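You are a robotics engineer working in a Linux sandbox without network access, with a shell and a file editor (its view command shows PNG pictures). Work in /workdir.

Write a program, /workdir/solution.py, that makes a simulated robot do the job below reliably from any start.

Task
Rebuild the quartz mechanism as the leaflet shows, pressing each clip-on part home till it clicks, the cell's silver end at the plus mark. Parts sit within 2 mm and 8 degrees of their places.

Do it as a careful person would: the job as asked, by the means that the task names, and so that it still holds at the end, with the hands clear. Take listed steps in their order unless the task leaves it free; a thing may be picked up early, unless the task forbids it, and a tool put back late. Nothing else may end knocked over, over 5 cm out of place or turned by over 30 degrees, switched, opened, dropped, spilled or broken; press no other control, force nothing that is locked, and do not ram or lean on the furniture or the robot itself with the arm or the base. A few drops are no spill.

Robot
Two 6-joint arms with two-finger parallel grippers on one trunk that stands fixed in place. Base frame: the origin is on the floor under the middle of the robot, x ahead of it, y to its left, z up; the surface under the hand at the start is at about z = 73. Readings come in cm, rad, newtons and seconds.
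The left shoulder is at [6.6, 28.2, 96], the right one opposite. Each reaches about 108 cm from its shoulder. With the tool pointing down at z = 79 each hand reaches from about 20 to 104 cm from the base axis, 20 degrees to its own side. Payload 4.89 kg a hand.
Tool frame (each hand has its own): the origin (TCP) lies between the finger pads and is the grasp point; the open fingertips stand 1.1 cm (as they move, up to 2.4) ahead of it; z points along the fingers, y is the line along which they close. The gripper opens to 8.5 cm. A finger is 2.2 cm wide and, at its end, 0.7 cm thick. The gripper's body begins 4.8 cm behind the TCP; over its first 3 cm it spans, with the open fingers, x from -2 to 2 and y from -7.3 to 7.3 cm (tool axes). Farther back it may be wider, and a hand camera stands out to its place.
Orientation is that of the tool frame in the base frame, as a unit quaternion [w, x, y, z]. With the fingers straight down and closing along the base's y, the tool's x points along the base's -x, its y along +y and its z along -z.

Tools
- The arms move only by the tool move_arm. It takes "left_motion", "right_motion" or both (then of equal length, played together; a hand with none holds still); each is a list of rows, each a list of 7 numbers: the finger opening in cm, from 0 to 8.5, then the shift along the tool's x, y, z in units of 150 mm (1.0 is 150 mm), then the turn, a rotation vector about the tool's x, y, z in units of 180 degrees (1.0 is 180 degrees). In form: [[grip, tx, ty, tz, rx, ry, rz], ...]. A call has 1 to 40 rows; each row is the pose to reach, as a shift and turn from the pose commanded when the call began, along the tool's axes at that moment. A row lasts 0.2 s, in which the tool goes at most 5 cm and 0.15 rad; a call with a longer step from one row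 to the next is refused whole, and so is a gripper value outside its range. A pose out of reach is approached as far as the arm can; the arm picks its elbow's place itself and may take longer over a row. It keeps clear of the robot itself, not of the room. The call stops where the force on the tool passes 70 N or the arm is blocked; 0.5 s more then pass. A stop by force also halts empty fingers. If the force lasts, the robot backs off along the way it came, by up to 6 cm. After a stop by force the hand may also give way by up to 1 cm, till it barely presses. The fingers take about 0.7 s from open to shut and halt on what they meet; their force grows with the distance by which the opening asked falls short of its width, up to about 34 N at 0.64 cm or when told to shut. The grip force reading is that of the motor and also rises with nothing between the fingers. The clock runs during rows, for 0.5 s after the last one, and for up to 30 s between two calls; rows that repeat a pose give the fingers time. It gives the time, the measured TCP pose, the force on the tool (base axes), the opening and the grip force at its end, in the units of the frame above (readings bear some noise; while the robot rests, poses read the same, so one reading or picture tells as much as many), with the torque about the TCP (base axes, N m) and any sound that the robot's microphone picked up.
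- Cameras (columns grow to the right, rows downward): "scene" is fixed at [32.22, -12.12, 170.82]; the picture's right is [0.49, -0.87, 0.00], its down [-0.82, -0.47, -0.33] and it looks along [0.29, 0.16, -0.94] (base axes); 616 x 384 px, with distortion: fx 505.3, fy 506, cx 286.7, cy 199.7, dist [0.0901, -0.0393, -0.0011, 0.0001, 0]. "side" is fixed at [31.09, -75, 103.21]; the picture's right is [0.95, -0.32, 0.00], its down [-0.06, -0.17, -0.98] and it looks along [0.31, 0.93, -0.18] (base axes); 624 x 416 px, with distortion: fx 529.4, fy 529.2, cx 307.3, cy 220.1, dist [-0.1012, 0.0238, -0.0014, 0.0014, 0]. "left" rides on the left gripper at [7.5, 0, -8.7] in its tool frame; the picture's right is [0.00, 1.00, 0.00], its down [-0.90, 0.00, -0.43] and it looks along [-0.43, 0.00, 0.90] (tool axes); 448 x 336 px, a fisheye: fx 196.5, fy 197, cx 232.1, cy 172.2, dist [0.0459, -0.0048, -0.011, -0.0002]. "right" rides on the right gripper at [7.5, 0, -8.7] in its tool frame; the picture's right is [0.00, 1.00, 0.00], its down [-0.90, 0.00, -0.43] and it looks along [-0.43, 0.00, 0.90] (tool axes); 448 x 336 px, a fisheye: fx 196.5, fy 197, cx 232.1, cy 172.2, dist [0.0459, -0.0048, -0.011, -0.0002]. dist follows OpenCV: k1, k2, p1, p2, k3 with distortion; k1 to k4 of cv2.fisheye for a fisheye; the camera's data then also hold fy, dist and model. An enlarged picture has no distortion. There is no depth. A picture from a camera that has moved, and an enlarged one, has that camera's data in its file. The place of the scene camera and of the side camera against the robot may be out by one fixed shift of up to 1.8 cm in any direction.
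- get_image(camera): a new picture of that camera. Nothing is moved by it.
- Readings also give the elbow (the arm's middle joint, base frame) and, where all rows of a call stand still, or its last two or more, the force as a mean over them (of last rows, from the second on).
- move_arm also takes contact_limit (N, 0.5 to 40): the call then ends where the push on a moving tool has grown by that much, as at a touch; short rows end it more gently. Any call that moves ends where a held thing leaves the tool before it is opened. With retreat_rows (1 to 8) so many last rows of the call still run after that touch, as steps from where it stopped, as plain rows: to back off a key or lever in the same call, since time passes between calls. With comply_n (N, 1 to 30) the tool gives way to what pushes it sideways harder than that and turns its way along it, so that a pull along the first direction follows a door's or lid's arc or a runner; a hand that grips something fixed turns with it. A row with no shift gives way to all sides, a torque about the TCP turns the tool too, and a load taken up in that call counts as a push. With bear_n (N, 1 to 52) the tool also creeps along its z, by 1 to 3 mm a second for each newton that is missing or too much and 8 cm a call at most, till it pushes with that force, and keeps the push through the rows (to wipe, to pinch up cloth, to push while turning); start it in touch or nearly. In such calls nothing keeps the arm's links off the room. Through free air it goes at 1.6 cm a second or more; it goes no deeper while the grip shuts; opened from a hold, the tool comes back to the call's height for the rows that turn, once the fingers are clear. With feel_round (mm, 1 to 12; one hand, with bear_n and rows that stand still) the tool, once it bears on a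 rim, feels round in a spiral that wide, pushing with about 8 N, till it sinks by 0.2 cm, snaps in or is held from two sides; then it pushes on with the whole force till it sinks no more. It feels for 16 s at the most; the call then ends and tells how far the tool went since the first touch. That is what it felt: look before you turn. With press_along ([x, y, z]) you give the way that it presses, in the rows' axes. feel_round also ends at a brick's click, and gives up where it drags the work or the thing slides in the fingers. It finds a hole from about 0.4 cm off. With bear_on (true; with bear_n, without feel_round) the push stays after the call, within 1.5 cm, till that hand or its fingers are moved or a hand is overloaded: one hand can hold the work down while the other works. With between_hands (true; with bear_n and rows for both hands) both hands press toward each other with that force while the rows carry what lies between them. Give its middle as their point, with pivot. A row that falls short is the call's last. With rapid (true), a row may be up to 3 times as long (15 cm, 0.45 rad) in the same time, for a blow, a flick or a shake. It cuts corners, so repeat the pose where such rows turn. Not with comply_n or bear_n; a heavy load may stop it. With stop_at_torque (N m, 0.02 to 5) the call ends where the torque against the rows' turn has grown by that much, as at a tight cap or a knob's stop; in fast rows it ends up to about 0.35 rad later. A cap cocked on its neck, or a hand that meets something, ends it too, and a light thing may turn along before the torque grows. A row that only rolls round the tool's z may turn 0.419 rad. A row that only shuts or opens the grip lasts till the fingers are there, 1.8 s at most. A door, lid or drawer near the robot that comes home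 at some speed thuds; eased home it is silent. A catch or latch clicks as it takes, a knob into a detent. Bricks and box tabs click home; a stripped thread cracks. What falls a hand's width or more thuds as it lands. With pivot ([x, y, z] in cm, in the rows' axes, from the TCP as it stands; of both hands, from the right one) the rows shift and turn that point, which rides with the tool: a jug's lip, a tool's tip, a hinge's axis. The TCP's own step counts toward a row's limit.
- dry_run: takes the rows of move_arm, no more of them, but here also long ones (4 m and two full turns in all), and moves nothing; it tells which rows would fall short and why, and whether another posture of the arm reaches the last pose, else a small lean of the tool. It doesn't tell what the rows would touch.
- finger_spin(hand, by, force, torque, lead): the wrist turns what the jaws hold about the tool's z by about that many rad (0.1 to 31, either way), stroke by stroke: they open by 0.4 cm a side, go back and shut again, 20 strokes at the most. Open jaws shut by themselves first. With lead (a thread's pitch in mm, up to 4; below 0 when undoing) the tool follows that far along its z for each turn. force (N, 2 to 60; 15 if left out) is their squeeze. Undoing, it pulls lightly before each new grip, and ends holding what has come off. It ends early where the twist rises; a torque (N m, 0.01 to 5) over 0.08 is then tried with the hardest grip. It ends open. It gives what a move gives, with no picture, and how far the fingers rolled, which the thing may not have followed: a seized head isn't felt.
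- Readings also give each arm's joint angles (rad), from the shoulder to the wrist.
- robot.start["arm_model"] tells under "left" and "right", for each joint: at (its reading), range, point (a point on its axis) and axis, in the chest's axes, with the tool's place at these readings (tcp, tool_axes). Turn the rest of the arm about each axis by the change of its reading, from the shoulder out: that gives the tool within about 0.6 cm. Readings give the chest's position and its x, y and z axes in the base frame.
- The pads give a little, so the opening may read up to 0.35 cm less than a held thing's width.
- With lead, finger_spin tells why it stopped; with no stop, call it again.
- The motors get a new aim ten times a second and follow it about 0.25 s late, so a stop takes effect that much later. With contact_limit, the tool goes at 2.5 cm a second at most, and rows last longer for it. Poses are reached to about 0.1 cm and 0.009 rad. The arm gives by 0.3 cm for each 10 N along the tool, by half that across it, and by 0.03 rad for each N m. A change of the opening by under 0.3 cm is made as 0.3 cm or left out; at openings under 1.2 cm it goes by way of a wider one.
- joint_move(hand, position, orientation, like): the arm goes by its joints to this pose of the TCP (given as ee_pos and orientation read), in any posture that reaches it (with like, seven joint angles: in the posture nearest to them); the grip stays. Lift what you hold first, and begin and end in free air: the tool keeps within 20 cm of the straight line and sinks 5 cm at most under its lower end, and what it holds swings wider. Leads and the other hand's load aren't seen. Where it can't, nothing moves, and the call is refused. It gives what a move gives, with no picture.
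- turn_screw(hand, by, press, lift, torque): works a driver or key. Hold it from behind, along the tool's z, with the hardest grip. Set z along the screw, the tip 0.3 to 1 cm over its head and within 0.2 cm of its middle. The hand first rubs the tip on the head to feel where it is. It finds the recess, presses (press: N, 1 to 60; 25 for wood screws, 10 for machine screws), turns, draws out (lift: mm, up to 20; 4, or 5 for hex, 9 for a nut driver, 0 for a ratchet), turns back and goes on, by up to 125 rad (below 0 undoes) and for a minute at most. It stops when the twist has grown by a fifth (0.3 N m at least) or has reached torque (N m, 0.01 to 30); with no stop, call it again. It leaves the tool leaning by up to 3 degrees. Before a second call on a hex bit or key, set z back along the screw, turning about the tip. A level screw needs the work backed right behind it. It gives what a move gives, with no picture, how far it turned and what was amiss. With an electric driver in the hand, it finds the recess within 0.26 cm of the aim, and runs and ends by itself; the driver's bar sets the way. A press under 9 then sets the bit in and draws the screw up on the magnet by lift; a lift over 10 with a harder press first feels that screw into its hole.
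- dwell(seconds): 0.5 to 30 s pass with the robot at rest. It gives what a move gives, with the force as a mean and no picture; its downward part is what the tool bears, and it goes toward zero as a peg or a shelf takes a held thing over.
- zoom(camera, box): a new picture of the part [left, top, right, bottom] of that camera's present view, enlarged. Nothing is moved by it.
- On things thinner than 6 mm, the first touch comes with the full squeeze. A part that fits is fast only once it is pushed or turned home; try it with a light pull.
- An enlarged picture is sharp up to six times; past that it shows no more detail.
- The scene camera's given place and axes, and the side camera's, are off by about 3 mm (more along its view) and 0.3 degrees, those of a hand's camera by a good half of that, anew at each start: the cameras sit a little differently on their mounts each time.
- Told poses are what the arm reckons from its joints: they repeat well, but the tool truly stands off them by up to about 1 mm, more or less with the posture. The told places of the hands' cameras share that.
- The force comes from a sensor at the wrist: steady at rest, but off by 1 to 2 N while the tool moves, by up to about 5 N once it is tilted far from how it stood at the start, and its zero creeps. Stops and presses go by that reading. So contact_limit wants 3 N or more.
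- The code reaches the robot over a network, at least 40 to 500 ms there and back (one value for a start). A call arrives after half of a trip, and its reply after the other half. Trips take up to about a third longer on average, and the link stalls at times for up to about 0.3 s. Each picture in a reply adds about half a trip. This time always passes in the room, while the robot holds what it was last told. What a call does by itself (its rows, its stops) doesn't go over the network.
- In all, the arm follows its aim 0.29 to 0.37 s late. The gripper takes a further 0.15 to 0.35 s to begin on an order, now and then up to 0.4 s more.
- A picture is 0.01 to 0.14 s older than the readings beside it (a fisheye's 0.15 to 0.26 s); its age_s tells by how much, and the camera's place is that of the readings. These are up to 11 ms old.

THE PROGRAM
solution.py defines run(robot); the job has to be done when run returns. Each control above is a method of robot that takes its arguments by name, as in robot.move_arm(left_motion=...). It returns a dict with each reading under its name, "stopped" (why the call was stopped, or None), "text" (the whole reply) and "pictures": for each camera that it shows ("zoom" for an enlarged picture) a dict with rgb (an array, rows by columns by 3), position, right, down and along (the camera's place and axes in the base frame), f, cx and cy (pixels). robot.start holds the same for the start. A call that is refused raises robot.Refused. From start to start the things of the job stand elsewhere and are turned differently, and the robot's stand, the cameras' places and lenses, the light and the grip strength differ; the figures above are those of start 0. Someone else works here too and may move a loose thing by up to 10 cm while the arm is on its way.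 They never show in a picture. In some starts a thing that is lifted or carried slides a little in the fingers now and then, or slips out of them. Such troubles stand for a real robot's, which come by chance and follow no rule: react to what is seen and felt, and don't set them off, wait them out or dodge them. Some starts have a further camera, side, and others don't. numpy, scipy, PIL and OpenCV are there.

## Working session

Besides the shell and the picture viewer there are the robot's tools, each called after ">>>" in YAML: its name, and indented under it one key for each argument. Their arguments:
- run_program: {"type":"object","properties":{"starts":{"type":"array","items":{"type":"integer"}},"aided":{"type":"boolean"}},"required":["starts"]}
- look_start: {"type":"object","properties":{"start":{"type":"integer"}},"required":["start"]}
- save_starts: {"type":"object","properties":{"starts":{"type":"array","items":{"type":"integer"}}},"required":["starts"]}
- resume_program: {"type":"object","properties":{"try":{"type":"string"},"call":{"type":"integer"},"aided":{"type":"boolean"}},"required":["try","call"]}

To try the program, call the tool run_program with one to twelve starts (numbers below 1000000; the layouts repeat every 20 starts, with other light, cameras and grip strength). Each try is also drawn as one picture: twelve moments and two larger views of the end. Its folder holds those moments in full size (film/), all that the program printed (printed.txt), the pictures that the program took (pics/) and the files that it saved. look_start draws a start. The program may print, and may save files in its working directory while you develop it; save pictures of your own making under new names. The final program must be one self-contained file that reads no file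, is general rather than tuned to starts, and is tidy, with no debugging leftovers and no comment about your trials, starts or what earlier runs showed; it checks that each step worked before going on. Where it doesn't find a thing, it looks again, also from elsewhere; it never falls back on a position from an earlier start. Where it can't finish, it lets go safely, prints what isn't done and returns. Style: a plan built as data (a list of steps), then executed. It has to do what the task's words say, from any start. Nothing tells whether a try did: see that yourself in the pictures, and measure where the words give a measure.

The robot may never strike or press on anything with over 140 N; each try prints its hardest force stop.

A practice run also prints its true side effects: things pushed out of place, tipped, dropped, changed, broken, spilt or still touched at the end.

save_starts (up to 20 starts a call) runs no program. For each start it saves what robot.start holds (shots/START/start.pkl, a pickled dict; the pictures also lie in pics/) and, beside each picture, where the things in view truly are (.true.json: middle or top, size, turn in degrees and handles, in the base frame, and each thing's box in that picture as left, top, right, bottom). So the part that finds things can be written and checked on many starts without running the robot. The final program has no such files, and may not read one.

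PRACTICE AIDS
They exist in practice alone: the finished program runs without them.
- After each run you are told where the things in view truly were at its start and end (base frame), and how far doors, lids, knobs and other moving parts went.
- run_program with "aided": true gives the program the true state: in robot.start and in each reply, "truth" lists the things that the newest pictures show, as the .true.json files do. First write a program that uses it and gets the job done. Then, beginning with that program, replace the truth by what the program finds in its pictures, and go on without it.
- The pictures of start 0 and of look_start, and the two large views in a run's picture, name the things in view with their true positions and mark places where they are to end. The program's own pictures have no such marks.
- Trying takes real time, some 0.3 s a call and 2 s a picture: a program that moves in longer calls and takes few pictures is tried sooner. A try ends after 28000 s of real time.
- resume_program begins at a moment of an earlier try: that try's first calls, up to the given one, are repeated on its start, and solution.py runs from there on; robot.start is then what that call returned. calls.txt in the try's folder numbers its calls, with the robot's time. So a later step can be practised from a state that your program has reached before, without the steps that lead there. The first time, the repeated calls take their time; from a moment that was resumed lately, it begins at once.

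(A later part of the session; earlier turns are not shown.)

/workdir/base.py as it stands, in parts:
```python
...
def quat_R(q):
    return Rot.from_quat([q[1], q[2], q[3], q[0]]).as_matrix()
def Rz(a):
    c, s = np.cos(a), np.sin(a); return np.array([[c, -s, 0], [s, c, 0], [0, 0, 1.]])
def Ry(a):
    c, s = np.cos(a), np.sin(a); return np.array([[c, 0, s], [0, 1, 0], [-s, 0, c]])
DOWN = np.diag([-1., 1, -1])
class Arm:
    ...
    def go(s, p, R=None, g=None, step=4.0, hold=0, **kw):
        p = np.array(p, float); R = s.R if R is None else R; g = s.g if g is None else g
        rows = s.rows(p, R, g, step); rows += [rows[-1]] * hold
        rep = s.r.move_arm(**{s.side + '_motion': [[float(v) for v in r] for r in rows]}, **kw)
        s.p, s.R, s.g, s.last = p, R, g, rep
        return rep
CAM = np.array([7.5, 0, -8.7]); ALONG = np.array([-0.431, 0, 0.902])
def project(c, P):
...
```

View /workdir/runs/002_start0/film.png

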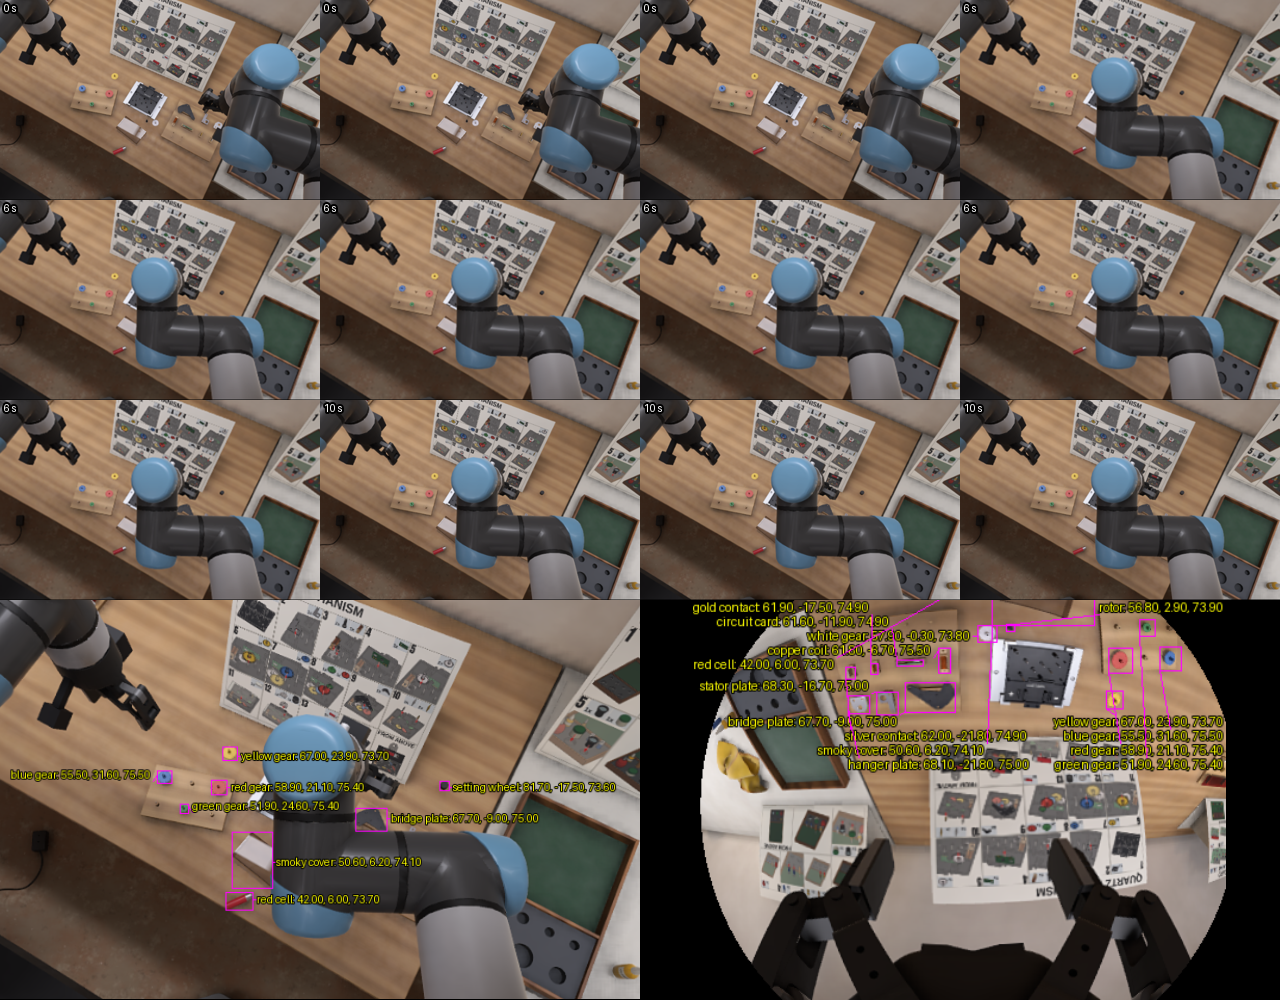

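```bash
cd /workdir; cat > tri.py <<'EOF'
import pickle, numpy as np
from scipy.optimize import least_squares
from base import *
d=pickle.load(open('shots/0/start.pkl','rb'))['pictures']
def tri(obs,x0=[80,0,80]):
    r=least_squares(lambda P: np.concatenate([project(d[c],P)[0]-uv for c,uv in obs]),x0); return r.x.round(1), r.fun.round(1)
print(tri([('scene',(453,40)),('side',(544,152))]))
print(tri([('scene',(387,175)),('side',(476,342))]))
print(tri([('scene',(212,102)),('side',(344,282))]))
EOF
python3 tri.py
```

```text
(array([ 91.8, -10. ,  98.9]), array([-0.8,  0.4,  0.7, -0.4]))
(array([ 79.5, -11.3,  69.6]), array([ 4.4, -3.4, -3.8,  1.4]))
(array([76. , 32.4, 67.1]), array([ 0.4, -0.4, -0.6,  0.2]))
```

```bash
cd /workdir; cat >> tri.py <<'EOF'
def onz(c,uv,z):
    r=least_squares(lambda P: project(d[c],[*P,z])[0]-uv,[70,0]); return r.x.round(1)
print(onz('scene',(387,175),73),onz('scene',(212,102),73))
EOF
python3 tri.py
cat base.py > solution.py; cat >> solution.py <<'EOF'
def zoom_at(robot, side, cam, P, half):
    u, v = project(cam, P)[0]
    return robot.zoom(camera=side, box=[float(u - half), float(v - half), float(u + half), float(v + half)])
def run(robot):
    A = Arm(robot, 'right'); L = Arm(robot, 'left')
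    L.go([50, 45, 108])
    BR = np.array([77.9, -11.4, 73.]); BL = np.array([73.5, 29.8, 73.]); TR = np.array([91.8, -10, 98.9])
    ex = BL - BR; ey = TR - BR
    n = np.cross(ex, ey); n /= np.linalg.norm(n)
    if n[0] > 0: n = -n
    print(n)
    R = Ry(-0.7) @ DOWN
    for j, fy in enumerate([0.72, 0.44, 0.16]):
        for i, fx in enumerate([0.885, 0.69, 0.5, 0.31, 0.115]):
            P = BR + fx * ex + fy * ey
            C = P - (R @ ALONG) * 24
            A.go(C - R @ CAM, R)
            cam = robot.get_image(camera='right')['pictures']['right']
            rep = zoom_at(robot, 'right', cam, P, 40)
            print(j, i, A.last['stopped'], A.last['right_ee_pos'], rep['text'])
EOF
```

```text
(array([ 91.8, -10. ,  98.9]), array([-0.8,  0.4,  0.7, -0.4]))
(array([ 79.5, -11.3,  69.6]), array([ 4.4, -3.4, -3.8,  1.4]))
(array([76. , 32.4, 67.1]), array([ 0.4, -0.4, -0.6,  0.2]))
[ 76.8 -10.9] [73.4 29.9]
```

>>> run_program:
  starts: [0]

```text
start 0: the program ran to its end; ended at 52 s after 46 calls; force stops 0; side effects: none; picture: runs/003_start0/film.png
truly, at the start (base frame, cm): stator plate middle [68.3, -16.7, 75.0], turned -89.0 degrees; copper coil middle [61.8, -6.7, 75.5], turned -89.0 degrees; rotor middle [56.8, 2.9, 73.9], turned -164.0 degrees; white gear middle [57.9, -0.3, 73.8], turned 29.0 degrees; yellow gear middle [67.0, 23.9, 73.7], turned 88.0 degrees; blue gear middle [55.5, 31.6, 75.5], turned -72.0 degrees; red gear middle [58.9, 21.1, 75.4], turned -72.0 degrees; green gear middle [51.9, 24.6, 75.4], turned -72.0 degrees; circuit card middle [61.6, -11.9, 74.9], turned -89.0 degrees; bridge plate middle [67.7, -9.0, 75.0], turned -89.0 degrees; gold contact middle [61.9, -17.5, 74.9], turned -89.0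 degrees; silver contact middle [62.0, -21.8, 74.9], turned -89.0 degrees; smoky cover middle [50.6, 6.2, 74.1], turned -99.0 degrees; setting wheel middle [81.7, -17.5, 73.6], turned 29.0 degrees; hanger plate middle [68.1, -21.8, 75.0], turned -89.0 degrees; red cell middle [42.0, 6.0, 73.7], turned -36.0 degrees
truly, at the end (base frame, cm): stator plate middle [68.3, -16.7, 75.0], turned -89.0 degrees; copper coil middle [61.8, -6.7, 75.5], turned -89.0 degrees; rotor middle [56.8, 2.9, 73.9], turned -164.0 degrees; white gear middle [57.9, -0.3, 73.8], turned 29.0 degrees; yellow gear middle [67.0, 23.9, 73.7], turned 88.0 degrees; blue gear middle [55.5, 31.6, 75.5], turned -72.0 degrees; red gear middle [58.9, 21.1, 75.4], turned -72.0 degrees; green gear middle [51.9, 24.6, 75.4], turned -72.0 degrees; circuit card middle [61.6, -11.9, 74.9], turned -89.0 degrees; bridge plate middle [67.7, -9.0, 75.0], turned -89.0 degrees; gold contact middle [61.9, -17.5, 74.9], turned -89.0 degrees; silver contact middle [62.0, -21.8, 74.9], turned -89.0 degrees; smoky cover middle [50.6, 6.2, 74.1], turned -99.0 degrees; setting wheel middle [81.7, -17.5, 73.6], turned 29.0 degrees; hanger plate middle [68.1, -21.8, 75.0], turned -89.0 degrees; red cell middle [42.0, 6.0, 73.7], turned -36.0 degrees
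[-0.87515497 -0.09346315  0.47472983]
0 0 None [73.46, 26.03, 99.73] 5.46 times; it has an f, cx and cy of its own
0 1 None [74.37, 17.99, 99.7] 5.46 times; it has an f, cx and cy of its own
0 2 None [75.19, 10.17, 99.74] 5.46 times; it has an f, cx and cy of its own
0 3 None [76.07, 2.4, 99.72] 5.46 times; it has an f, cx and cy of its own
0 4 None [76.84, -5.67, 99.72] 5.46 times; it has an f, cx and cy of its own
1 0 None [69.58, 25.66, 92.53] 5.47 times; it has an f, cx and cy of its own
1 1 None [70.46, 17.64, 92.55] 5.46 times; it has an f, cx and cy of its own
1 2 None [71.34, 9.84, 92.47] 5.47 times; it has an f, cx and cy of its own
1 3 None [72.13, 2.01, 92.48] 5.46 times; it has an f, cx and cy of its own
1 4 None [73.02, -6.07, 92.52] 5.46 times; it has an f, cx and cy of its own
2 0 None [65.73, 25.27, 85.21] 5.46 times; it has an f, cx and cy of its own
2 1 None [66.6, 17.24, 85.28] 5.46 times; it has an f, cx and cy of its own
2 2 None [67.39, 9.42, 85.17] 5.46 times; it has an f, cx and cy of its own
2 3 None [68.2, 1.63, 85.26] 5.46 times; it has an f, cx and cy of its own
2 4 None [69.13, -6.41, 85.27] 5.46 times; it has an f, cx and cy of its own
```

```bash
cd /workdir; python3 -c "
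import glob, numpy as np
from PIL import Image
fs=sorted(glob.glob('runs/003_start0/pics/*zoom.png')); print(len(fs))
ims=[np.array(Image.open(f).convert('RGB').rotate(180).resize((672,672),Image.LANCZOS)) for f in fs]
for k in range(0,15,6):
    g=ims[k:k+6]
    while len(g)<6: g.append(np.zeros_like(ims[0]))
    Image.fromarray(np.vstack([np.hstack(g[i:i+3]) for i in (0,3)])).save(f'v/leaf{k}.png')
"
```

```text
15
```

View /workdir/v/leaf0.png

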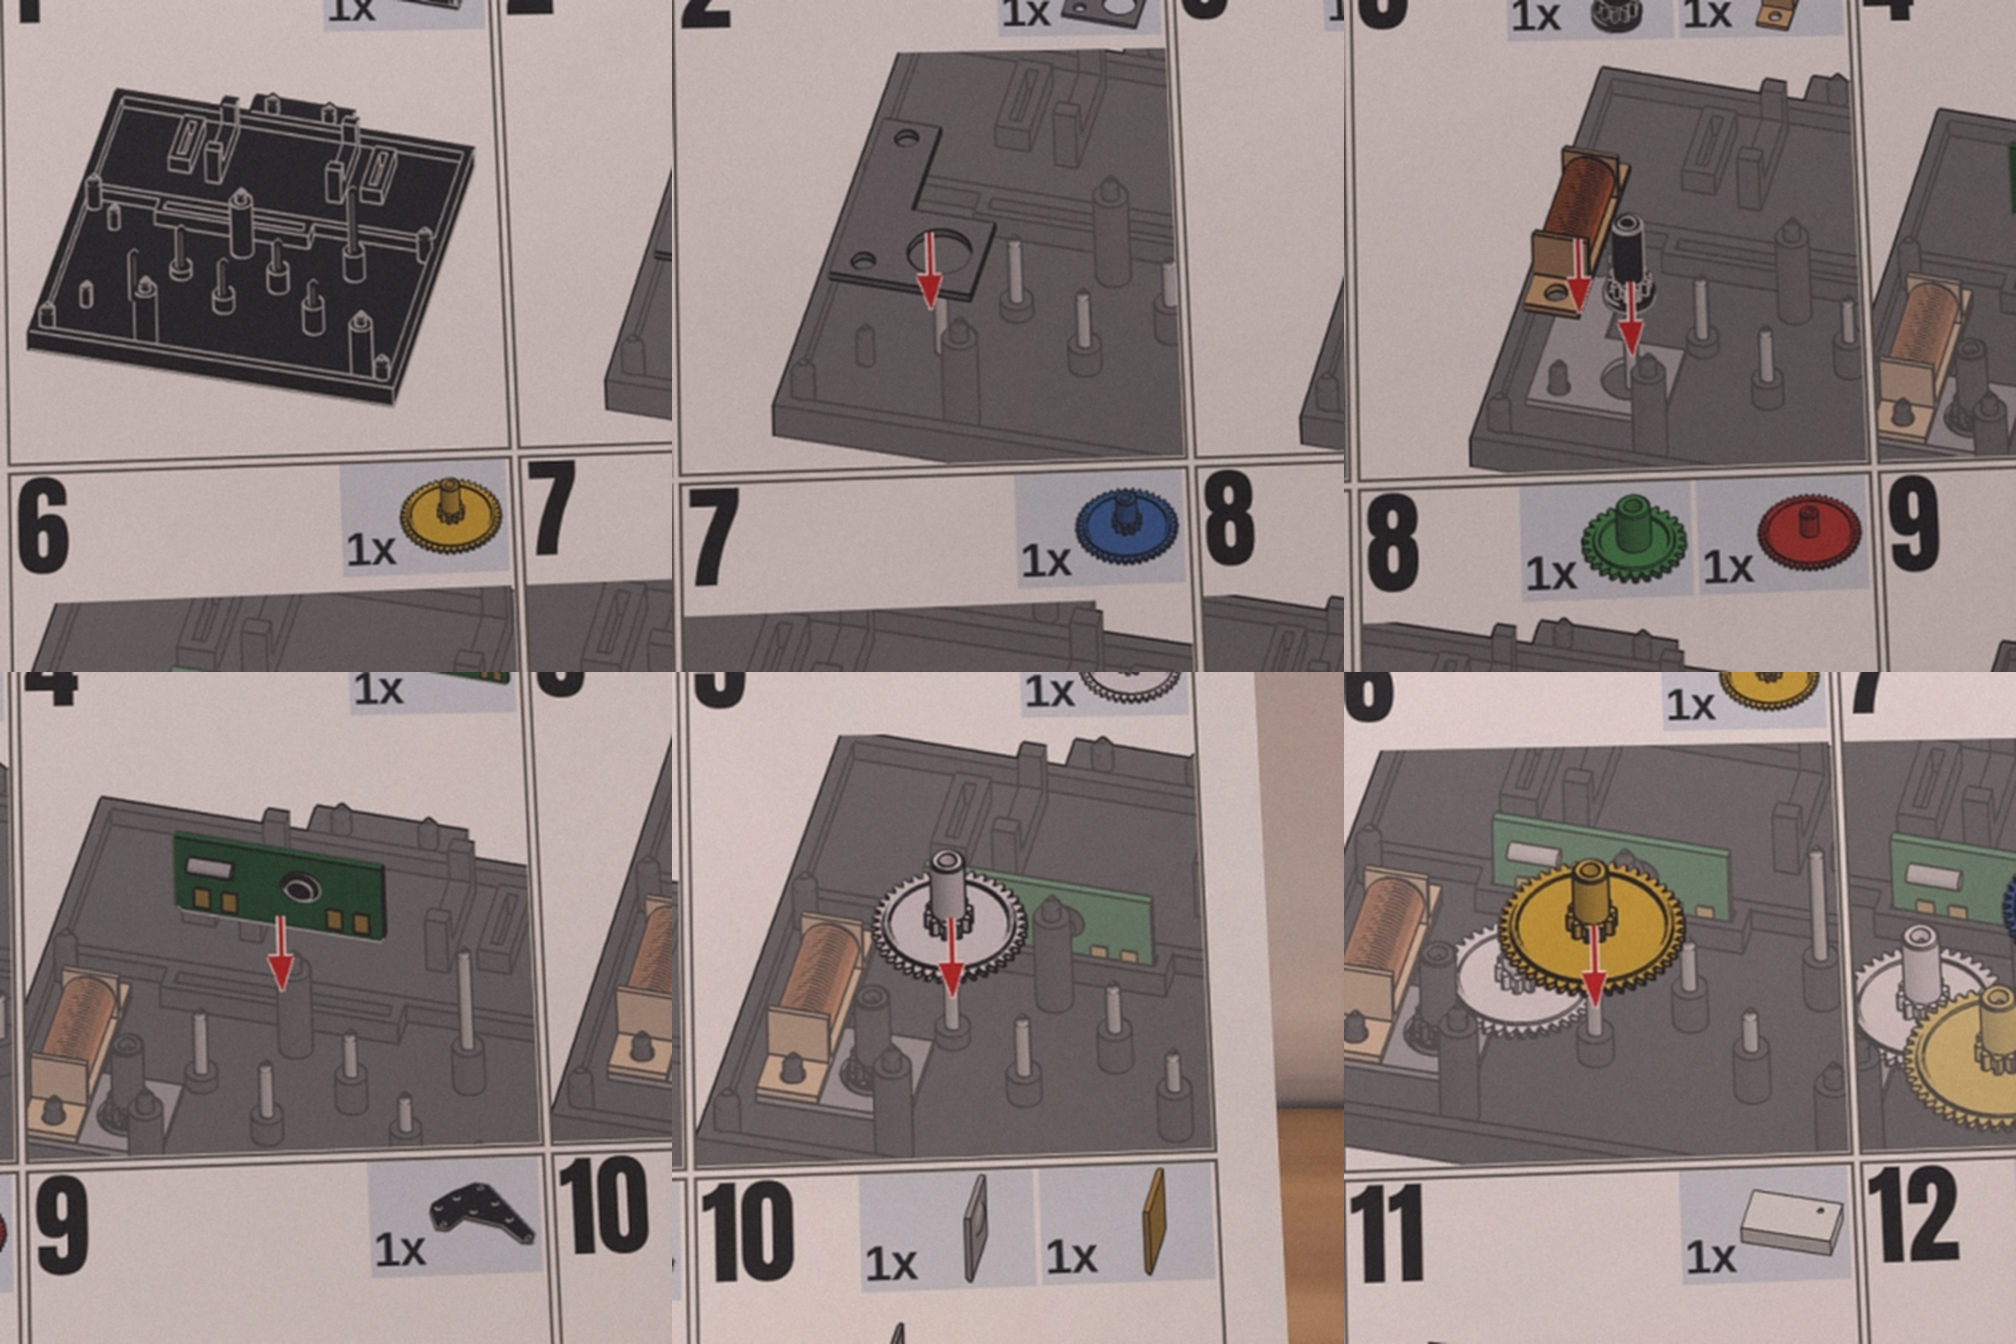

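View /workdir/v/leaf6.png

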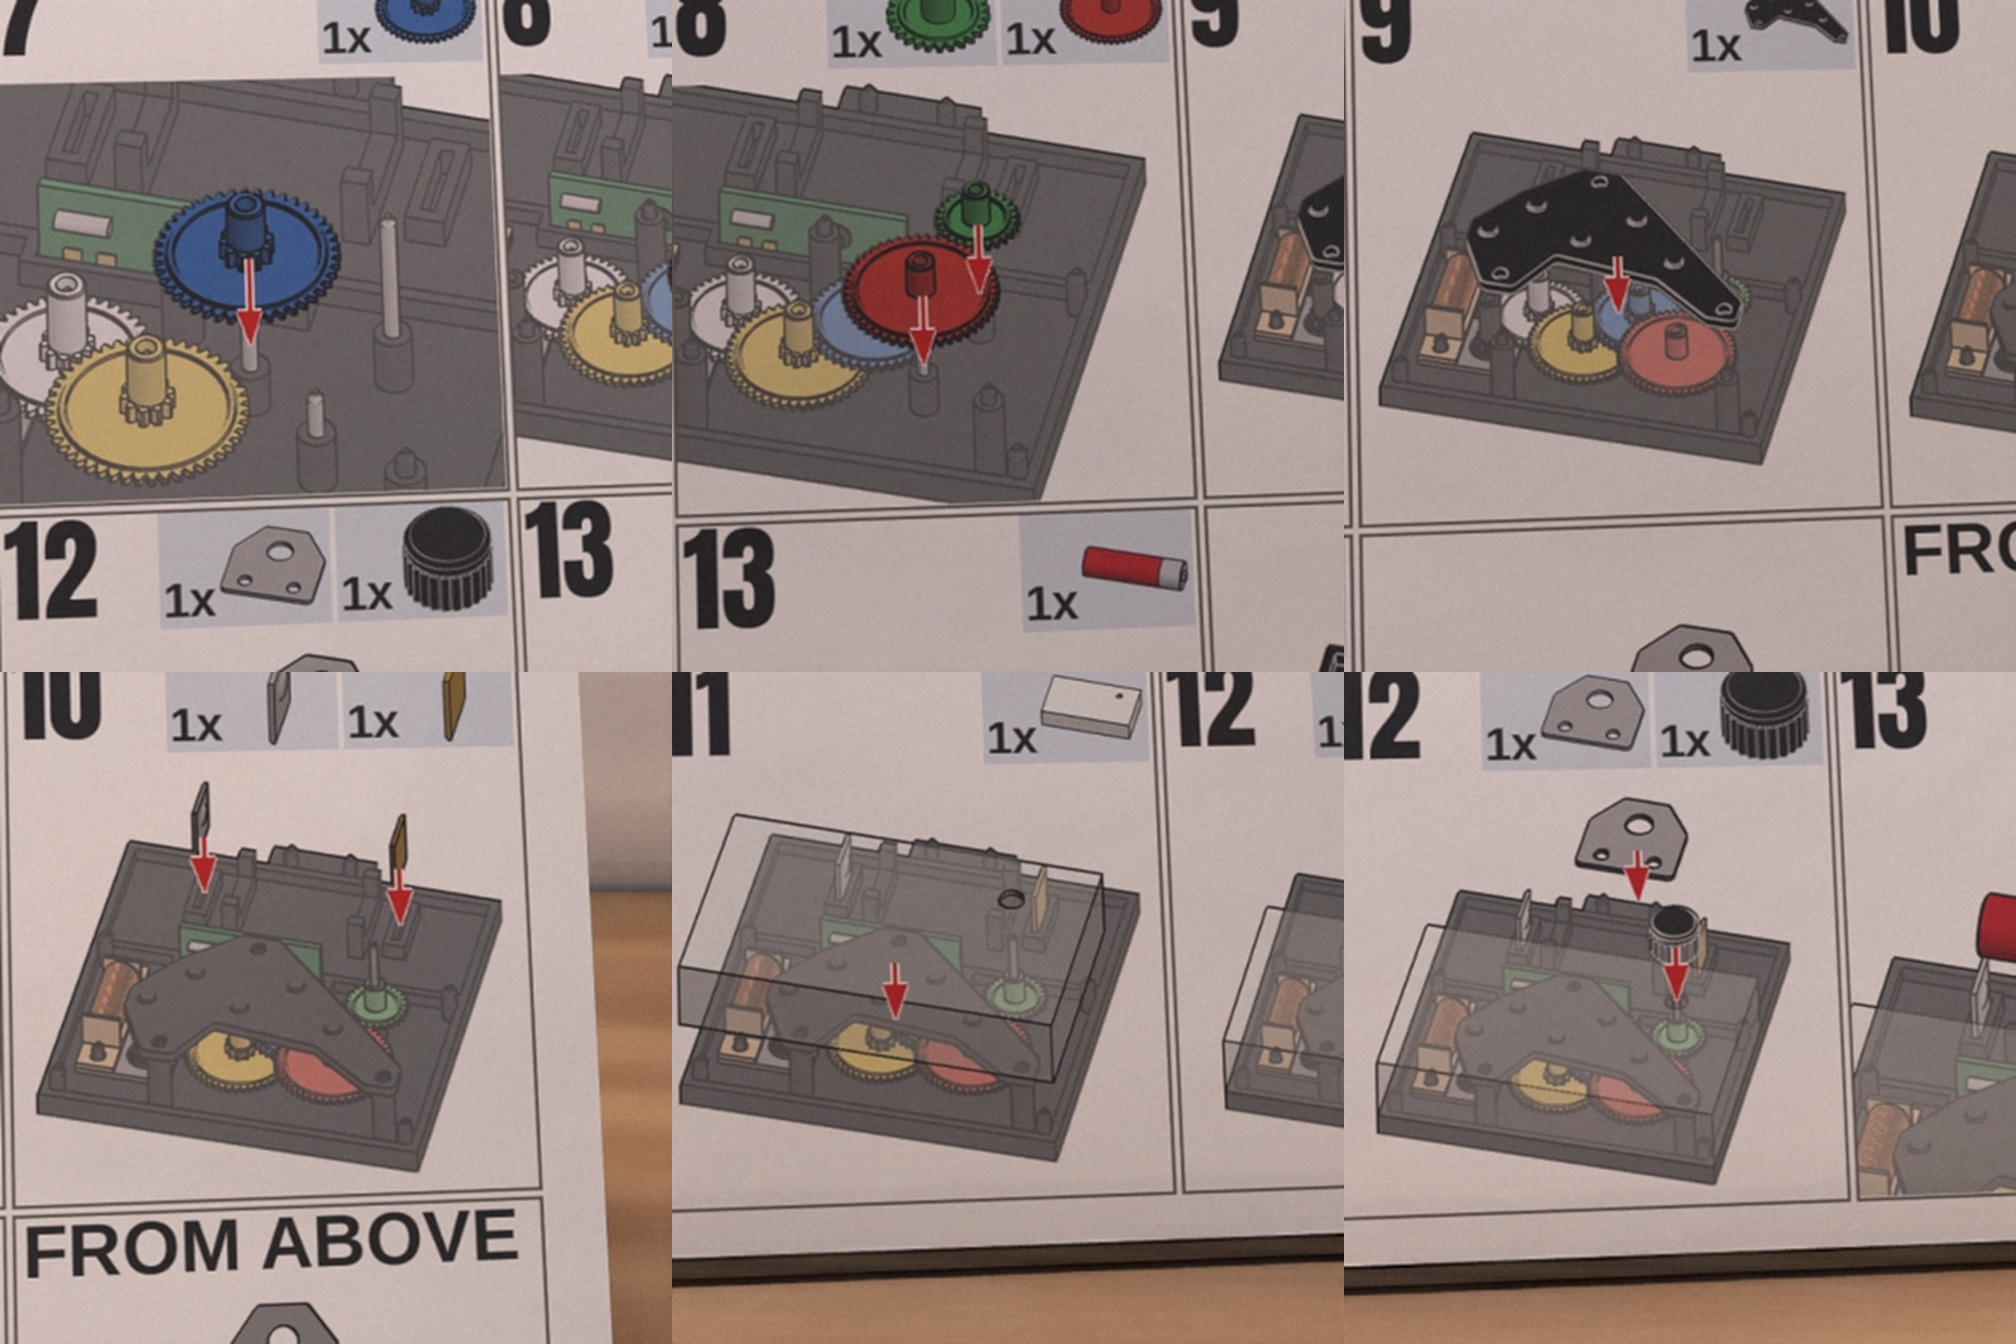

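View /workdir/v/leaf12.png

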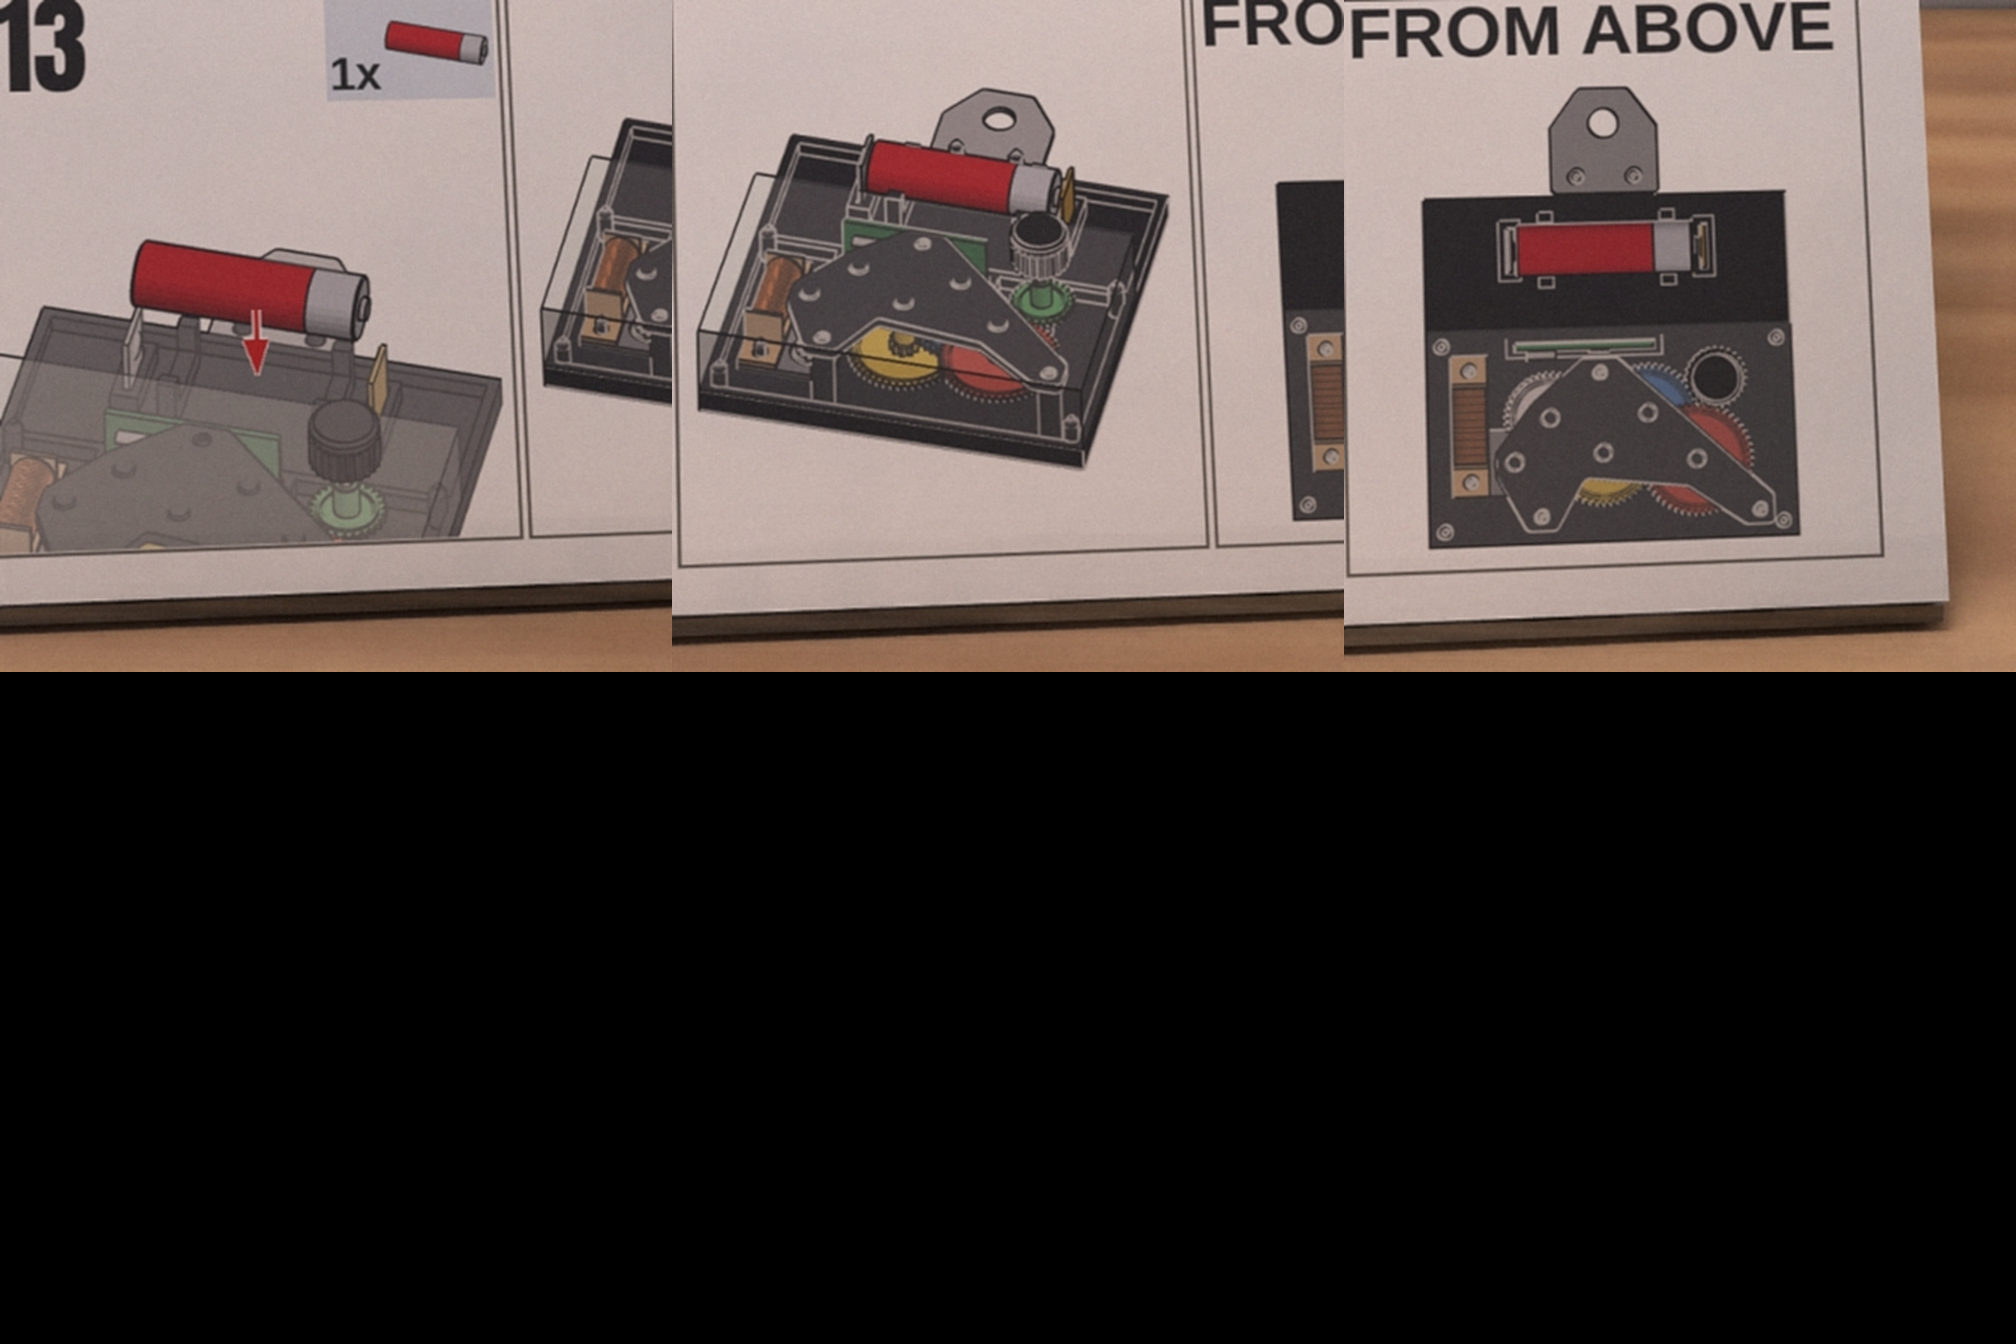

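```bash
cd /workdir; cat >> tri.py <<'EOF'
print(onz('scene',(280,192),74.5))
EOF
python3 tri.py | tail -1
cat >> base.py <<'EOF'
def cam_model(st, side):
    c = st['pictures'][side]; R = quat_R(st[side + '_orientation']); p = np.array(st[side + '_ee_pos'])
    return dict(c, position=R.T @ (c['position'] - p), right=R.T @ c['right'], down=R.T @ c['down'], along=R.T @ c['along'], rgb=None)
def zoom_at(robot, A, P, half):
    cam = cam_model(robot.start, A.side)
    u, v = project(cam, A.R.T @ (np.array(P, float) - A.p))[0]
    return robot.zoom(camera=A.side, box=[float(u - half), float(v - half), float(u + half), float(v + half)])
def view(A, P, dist, yaw=0, pitch=0, **kw):
    R = Rz(yaw) @ Ry(pitch) @ DOWN
    C = np.array(P, float) - (R @ ALONG) * dist
    return A.go(C - R @ CAM, R, **kw)
EOF
cat base.py > solution.py; cat >> solution.py <<'EOF'
def run(robot):
    A = Arm(robot, 'right'); L = Arm(robot, 'left')
    L.go([50, 48, 108])
    H = np.array([63.6, 8.3, 74.8])
    def shots(P, views, half, offs=((0, 0),)):
        for dist, yaw, pitch in views:
            view(A, P, dist, yaw, pitch, hold=2)
            for o in offs:
                rep = zoom_at(robot, A, P + np.array([*o, 0]), half)
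            print(P, dist, yaw, pitch, A.last['stopped'], A.last['right_ee_pos'], rep['text'])
    A.go([60, 0, 100])
    shots(H, [(22, 0, 0.445)], 65)
    shots(H, [(22, 0, 0.445), (20, 0, 0), (20, 0, -0.4), (20, 1.2, 0), (20, -1.2, 0), (22, 1.2, -0.35), (22, -1.2, -0.35)], 37, [(-2.5, -2.5), (-2.5, 2.5), (2.5, -2.5), (2.5, 2.5)])
    A.go([60, 0, 95], DOWN)
    for P in [(68.3, -16.7, 75), (61.8, -6.7, 75.5), (56.8, 2.9, 73.9), (57.9, -0.3, 73.8), (67, 23.9, 73.7), (55.5, 31.6, 75.5), (58.9, 21.1, 75.4), (51.9, 24.6, 75.4),
              (61.6, -11.9, 74.9), (67.7, -9, 75), (61.9, -17.5, 74.9), (62, -21.8, 74.9), (50.6, 6.2, 74.1), (81.7, -17.5, 73.6), (68.1, -21.8, 75), (42, 6, 73.7)]:
        big = P[0] in (67.7, 50.6)
        if P[0] > 80: A.go([65, -24, 95], DOWN); P = np.array(P); shots(P, [(18, 0, 0), (18, 0, -0.5)], 37); A.go([65, -24, 95], DOWN); continue
        shots(np.array(P), [(18, 0, 0.445), (17, 0, -0.3), (17, 1.0, -0.3)], 68 if P[0] == 50.6 else 50 if big else 37)
EOF
```

```text
[62.1  6.3]
```

```bash
cd /workdir; sed -i 's/63.6, 8.3, 74.8/62.6, 7.3, 74.8/' solution.py; python3 -c "
import json
for c in ['left','right']:
  print([ (t['name'],t.get('box')) for t in json.load(open(f'shots/0/pics/000_{c}.true.json'))['things']][:3])
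"; cat >> tri.py <<'EOF'
print(onz('right',(341,143),74.5),onz('left',(132,166),74.5))
EOF
python3 tri.py | tail -1
```

```text
[('stator plate', [57, 177, 67, 190]), ('copper coil', [74, 153, 83, 168]), ('rotor', None)]
[('stator plate', [236, 152, 247, 170]), ('copper coil', [286, 123, 292, 141]), ('rotor', None)]
[63.7  6.7] [63.9  8.4]
```

```bash
cd /workdir; sed -i 's/62.6, 7.3, 74.8/63.7, 7.4, 74.8/' solution.py
```

```text
(no output)
```

>>> run_program:
  starts: [0]

```text
start 0: the program ran to its end; ended at 235 s after 136 calls; force stops 0; side effects: none; picture: runs/004_start0/film.png
truly, at the start (base frame, cm): stator plate middle [68.3, -16.7, 75.0], turned -89.0 degrees; copper coil middle [61.8, -6.7, 75.5], turned -89.0 degrees; rotor middle [56.8, 2.9, 73.9], turned -164.0 degrees; white gear middle [57.9, -0.3, 73.8], turned 29.0 degrees; yellow gear middle [67.0, 23.9, 73.7], turned 88.0 degrees; blue gear middle [55.5, 31.6, 75.5], turned -72.0 degrees; red gear middle [58.9, 21.1, 75.4], turned -72.0 degrees; green gear middle [51.9, 24.6, 75.4], turned -72.0 degrees; circuit card middle [61.6, -11.9, 74.9], turned -89.0 degrees; bridge plate middle [67.7, -9.0, 75.0], turned -89.0 degrees; gold contact middle [61.9, -17.5, 74.9], turned -89.0 degrees; silver contact middle [62.0, -21.8, 74.9], turned -89.0 degrees; smoky cover middle [50.6, 6.2, 74.1], turned -99.0 degrees; setting wheel middle [81.7, -17.5, 73.6], turned 29.0 degrees; hanger plate middle [68.1, -21.8, 75.0], turned -89.0 degrees; red cell middle [42.0, 6.0, 73.7], turned -36.0 degrees
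truly, at the end (base frame, cm): stator plate middle [67.2, -15.5, 75.0], turned -93.0 degrees; copper coil middle [61.1, -6.3, 74.5], turned -95.0 degrees; rotor middle [56.8, 2.9, 73.9], turned -164.0 degrees; white gear middle [57.9, -0.3, 73.8], turned 29.0 degrees; yellow gear middle [67.0, 23.9, 73.7], turned 88.0 degrees; blue gear middle [55.5, 31.6, 75.5], turned -72.0 degrees; red gear middle [58.9, 21.1, 75.4], turned -72.0 degrees; green gear middle [51.9, 24.6, 75.4], turned -72.0 degrees; circuit card middle [60.7, -10.2, 74.9], turned -93.0 degrees; bridge plate middle [67.1, -7.9, 75.0], turned -93.0 degrees; gold contact middle [60.7, -15.7, 74.9], turned -93.0 degrees; silver contact middle [60.4, -20.2, 74.9], turned -93.0 degrees; smoky cover middle [48.8, 6.5, 74.1], turned -97.0 degrees; setting wheel middle [81.7, -17.5, 73.6], turned 29.0 degrees; hanger plate middle [66.6, -20.4, 75.0], turned -93.0 degrees; red cell middle [42.0, 6.0, 73.7], turned -36.0 degrees
 an f, cx and cy of its own
[51.9 24.6 75.4] 17 1.0 -0.3 None [48.85, 14.37, 78.96] 5.92 times; it has an f, cx and cy of its own
[ 61.6 -11.9  74.9] 18 0 0.445 None [68.93, -17.4, 78.8] 5.92 times; it has an f, cx and cy of its own
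[ 61.6 -11.9  74.9] 17 0 -0.3 None [64.31, -18.23, 77.57] 5.92 times; it has an f, cx and cy of its own
[ 61.6 -11.9  74.9] 17 1.0 -0.3 None [65.38, -19.53, 77.64] 5.92 times; it has an f, cx and cy of its own
[67.7 -9.  75. ] 18 0 0.445 None [74.24, -13.49, 79.96] 4.32 times; it has an f, cx and cy of its own
[67.7 -9.  75. ] 17 0 -0.3 None [69.65, -14.3, 78.71] 4.32 times; it has an f, cx and cy of its own
[67.7 -9.  75. ] 17 1.0 -0.3 None [70.75, -15.66, 78.76] 4.32 times; it has an f, cx and cy of its own
[ 61.9 -17.5  74.9] 18 0 0.445 None [70.23, -22.84, 78.52] 5.92 times; it has an f, cx and cy of its own
[ 61.9 -17.5  74.9] 17 0 -0.3 None [65.7, -23.6, 77.28] 5.92 times; it has an f, cx and cy of its own
[ 61.9 -17.5  74.9] 17 1.0 -0.3 None [66.77, -25.03, 77.38] 5.92 times; it has an f, cx and cy of its own
[ 62.  -21.8  74.9] 18 0 0.445 None [71.18, -27.02, 78.31] 5.92 times; it has an f, cx and cy of its own
[ 62.  -21.8  74.9] 17 0 -0.3 None [66.92, -27.83, 77.72] 5.92 times; it has an f, cx and cy of its own
[ 62.  -21.8  74.9] 17 1.0 -0.3 None [67.71, -29.15, 77.16] 5.92 times; it has an f, cx and cy of its own
[50.6  6.2 74.1] 18 0 0.445 None [54.79, -1.6, 77.53] 3.06 times; it has an f, cx and cy of its own
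[50.6  6.2 74.1] 17 0 -0.3 None [50.21, -2.43, 76.31] 3.06 times; it has an f, cx and cy of its own
[50.6  6.2 74.1] 17 1.0 -0.3 None [51.28, -3.82, 76.31] 3.06 times; it has an f, cx and cy of its own
[ 81.7 -17.5  73.6] 18 0 0 None [86.45, -19.71, 80.21] 5.92 times; it has an f, cx and cy of its own
[ 81.7 -17.5  73.6] 18 0 -0.5 None [83.08, -20.3, 78.73] 5.92 times; it has an f, cx and cy of its own
[ 68.1 -21.8  75. ] 18 0 0.445 None [77.08, -25.88, 79.22] 5.92 times; it has an f, cx and cy of its own
[ 68.1 -21.8  75. ] 17 0 -0.3 None [72.55, -26.75, 78.02] 5.92 times; it has an f, cx and cy of its own
[ 68.1 -21.8  75. ] 17 1.0 -0.3 None [73.62, -28.08, 78.03] 5.92 times; it has an f, cx and cy of its own
[42.   6.  73.7] 18 0 0.445 None [46.51, -3.32, 75.89] 5.92 times; it has an f, cx and cy of its own
[42.   6.  73.7] 17 0 -0.3 None [41.99, -4.16, 74.73] 5.92 times; it has an f, cx and cy of its own
[42.   6.  73.7] 17 1.0 -0.3 None [43.01, -5.51, 74.69] 5.92 times; it has an f, cx and cy of its own
```

```bash
cd /workdir; python3 - <<'EOF'
import re, numpy as np
from base import *
for l in open('runs/004_start0/printed.txt'):
    m=re.match(r'\[(.*?)\] (\S+) (\S+) (\S+) (.*) \[(.*?)\]',l)
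    if not m: print(l); continue
    P=np.array(m[1].split(),float); dist,yaw,pitch=map(float,m.group(2,3,4)); p=np.array(m[6].split(','),float)
    R = Rz(yaw) @ Ry(pitch) @ DOWN
    C = P - (R @ ALONG) * dist - R@CAM
    print(P,dist,yaw,pitch,m[5],(p-C).round(2))
EOF
```

```text
[63.7  7.4 74.8] 22.0 0.0 0.445 None [-0.01 -0.02  0.03]
[63.7  7.4 74.8] 22.0 0.0 0.445 None [ 0.   -0.02  0.03]
[63.7  7.4 74.8] 20.0 0.0 0.0 None [ 0.01  0.01 -0.02]
[63.7  7.4 74.8] 20.0 0.0 -0.4 None [ 0.01  0.01 -0.02]
[63.7  7.4 74.8] 20.0 1.2 0.0 None [-0.04  0.    0.04]
[63.7  7.4 74.8] 20.0 -1.2 0.0 None [ 0.02 -0.   -0.05]
[63.7  7.4 74.8] 22.0 1.2 -0.35 None [ 0.03 -0.   -0.02]
[63.7  7.4 74.8] 22.0 -1.2 -0.35 None [ 0.01 -0.01  0.04]
[ 68.3 -16.7  75. ] 18.0 0.0 0.445 None [-0.01 -0.01 -0.  ]
[ 68.3 -16.7  75. ] 17.0 0.0 -0.3 None [ 0.05 -0.02  0.02]
[ 68.3 -16.7  75. ] 17.0 1.0 -0.3 None [ 0.06  0.01 -0.01]
[61.8 -6.7 75.5] 18.0 0.0 0.445 None [-0.01 -0.01  0.03]
[61.8 -6.7 75.5] 17.0 0.0 -0.3 None [0.03 0.02 0.04]
[61.8 -6.7 75.5] 17.0 1.0 -0.3 None [0.01 0.05 0.  ]
[56.8  2.9 73.9] 18.0 0.0 0.445 None [0.01 0.   0.05]
[56.8  2.9 73.9] 17.0 0.0 -0.3 None [0.03 0.   0.  ]
[56.8  2.9 73.9] 17.0 1.0 -0.3 None [0.05 0.   0.02]
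[57.9 -0.3 73.8] 18.0 0.0 0.445 None [-0.    0.01  0.04]
[57.9 -0.3 73.8] 17.0 0.0 -0.3 None [-0.   -0.03 -0.01]
[57.9 -0.3 73.8] 17.0 1.0 -0.3 None [ 0.04 -0.02  0.  ]
[67.  23.9 73.7] 18.0 0.0 0.445 None [-2.64 -5.09 -0.07]
[67.  23.9 73.7] 17.0 0.0 -0.3 None [-2.43 -5.93 -0.71]
[67.  23.9 73.7] 17.0 1.0 -0.3 None [-2.16 -5.76 -0.72]
[55.5 31.6 75.5] 18.0 0.0 0.445 None [-4.07 -7.57 -1.25]
[55.5 31.6 75.5] 17.0 0.0 -0.3 None [-3.86 -8.43 -1.96]
[55.5 31.6 75.5] 17.0 1.0 -0.3 None [-3.58 -8.23 -1.95]
[58.9 21.1 75.4] 18.0 0.0 0.445 None [-2.08 -6.73 -1.39]
[58.9 21.1 75.4] 17.0 0.0 -0.3 None [-1.88 -7.58 -2.09]
[58.9 21.1 75.4] 17.0 1.0 -0.3 None [-1.61 -7.31 -2.1 ]
[51.9 24.6 75.4] 18.0 0.0 0.445 None [-2.55 -8.08 -2.23]
[51.9 24.6 75.4] 17.0 0.0 -0.3 None [-2.34 -8.91 -2.86]
[51.9 24.6 75.4] 17.0 1.0 -0.3 None [-2.08 -8.72 -2.83]
[ 61.6 -11.9  74.9] 18.0 0.0 0.445 None [ 4.32 -5.5  -3.01]
[ 61.6 -11.9  74.9] 17.0 0.0 -0.3 None [ 4.51 -6.33 -3.72]
[ 61.6 -11.9  74.9] 17.0 1.0 -0.3 None [ 4.75 -6.12 -3.65]
[67.7 -9.  75. ] 18.0 0.0 0.445 None [ 3.53 -4.49 -1.95]
[67.7 -9.  75. ] 17.0 0.0 -0.3 None [ 3.75 -5.3  -2.68]
[67.7 -9.  75. ] 17.0 1.0 -0.3 None [ 4.02 -5.15 -2.63]
[ 61.9 -17.5  74.9] 18.0 0.0 0.445 None [ 5.32 -5.34 -3.29]
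[ 61.9 -17.5  74.9] 17.0 0.0 -0.3 None [ 5.6  -6.1  -4.01]
[ 61.9 -17.5  74.9] 17.0 1.0 -0.3 None [ 5.84 -6.02 -3.91]
[ 62.  -21.8  74.9] 18.0 0.0 0.445 None [ 6.17 -5.22 -3.5 ]
[ 62.  -21.8  74.9] 17.0 0.0 -0.3 None [ 6.72 -6.03 -3.57]
[ 62.  -21.8  74.9] 17.0 1.0 -0.3 None [ 6.68 -5.84 -4.13]
[50.6  6.2 74.1] 18.0 0.0 0.445 None [ 1.18 -7.8  -3.48]
[50.6  6.2 74.1] 17.0 0.0 -0.3 None [ 1.41 -8.63 -4.18]
[50.6  6.2 74.1] 17.0 1.0 -0.3 None [ 1.65 -8.51 -4.18]
[ 81.7 -17.5  73.6] 18.0 0.0 0.0 None [ 5.01 -2.21 -0.93]
[ 81.7 -17.5  73.6] 18.0 0.0 -0.5 None [ 5.22 -2.8  -1.36]
[ 68.1 -21.8  75. ] 18.0 0.0 0.445 None [ 5.97 -4.08 -2.69]
[ 68.1 -21.8  75. ] 17.0 0.0 -0.3 None [ 6.25 -4.95 -3.37]
[ 68.1 -21.8  75. ] 17.0 1.0 -0.3 None [ 6.49 -4.77 -3.36]
[42.   6.  73.7] 18.0 0.0 0.445 None [ 1.5  -9.32 -4.72]
[42.   6.  73.7] 17.0 0.0 -0.3 None [  1.79 -10.16  -5.36]
[42.   6.  73.7] 17.0 1.0 -0.3 None [  1.98 -10.    -5.4 ]
```

```bash
cd /workdir; cat > util.py <<'EOF'
import glob, json, numpy as np, cv2
from PIL import Image
def load(f):
    c = json.load(open(f[:-4] + '.json'))
    c = {k: (np.array(v) if isinstance(v, list) else v) for k, v in c.items()}
    c['rgb'] = np.array(Image.open(f).convert('RGB')); c['file'] = f
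    return c
def pics(run, pat='zoom'):
    return [load(f) for f in sorted(glob.glob(f'/workdir/runs/{run}*/pics/*{pat}.png'))]
def gam(im, g=0.6):
    return (255 * (im / 255.) ** g).astype(np.uint8)
def sheet(ims, name, cols=3, size=None, rot=False, g=1, labels=None):
    out = []
    size = size or (ims[0].shape[1], ims[0].shape[0])
    if np.isscalar(size): size = (size, size)
    for i, im in enumerate(ims):
        if im.dtype != np.uint8: im = np.clip(im, 0, 255).astype(np.uint8)
        if im.ndim == 2: im = np.dstack([im] * 3)
        if rot: im = im[::-1, ::-1]
        im = cv2.resize(gam(im, g), size, interpolation=cv2.INTER_CUBIC if size[0] > im.shape[1] else cv2.INTER_AREA).copy()
        cv2.putText(im, str(labels[i] if labels else i), (4, 16), 0, 0.55, (0, 255, 255), 2)
        out.append(im)
    while len(out) % cols: out.append(np.zeros_like(out[0]))
    Image.fromarray(np.vstack([np.hstack(out[i:i + cols]) for i in range(0, len(out), cols)])).save(f'/workdir/v/{name}.png')
EOF
python3 -c "
from util import *
P=pics('004'); print(len(P))
sheet([P[0]['rgb']],'a',1,1000,True,0.6)
sheet([P[i]['rgb'] for i in (4,3,2,1)],'b',2,700,True,0.6)
sheet([P[i]['rgb'] for i in (12,11,10,9)],'c',2,700,True,0.6)
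"
```

```text
76
```

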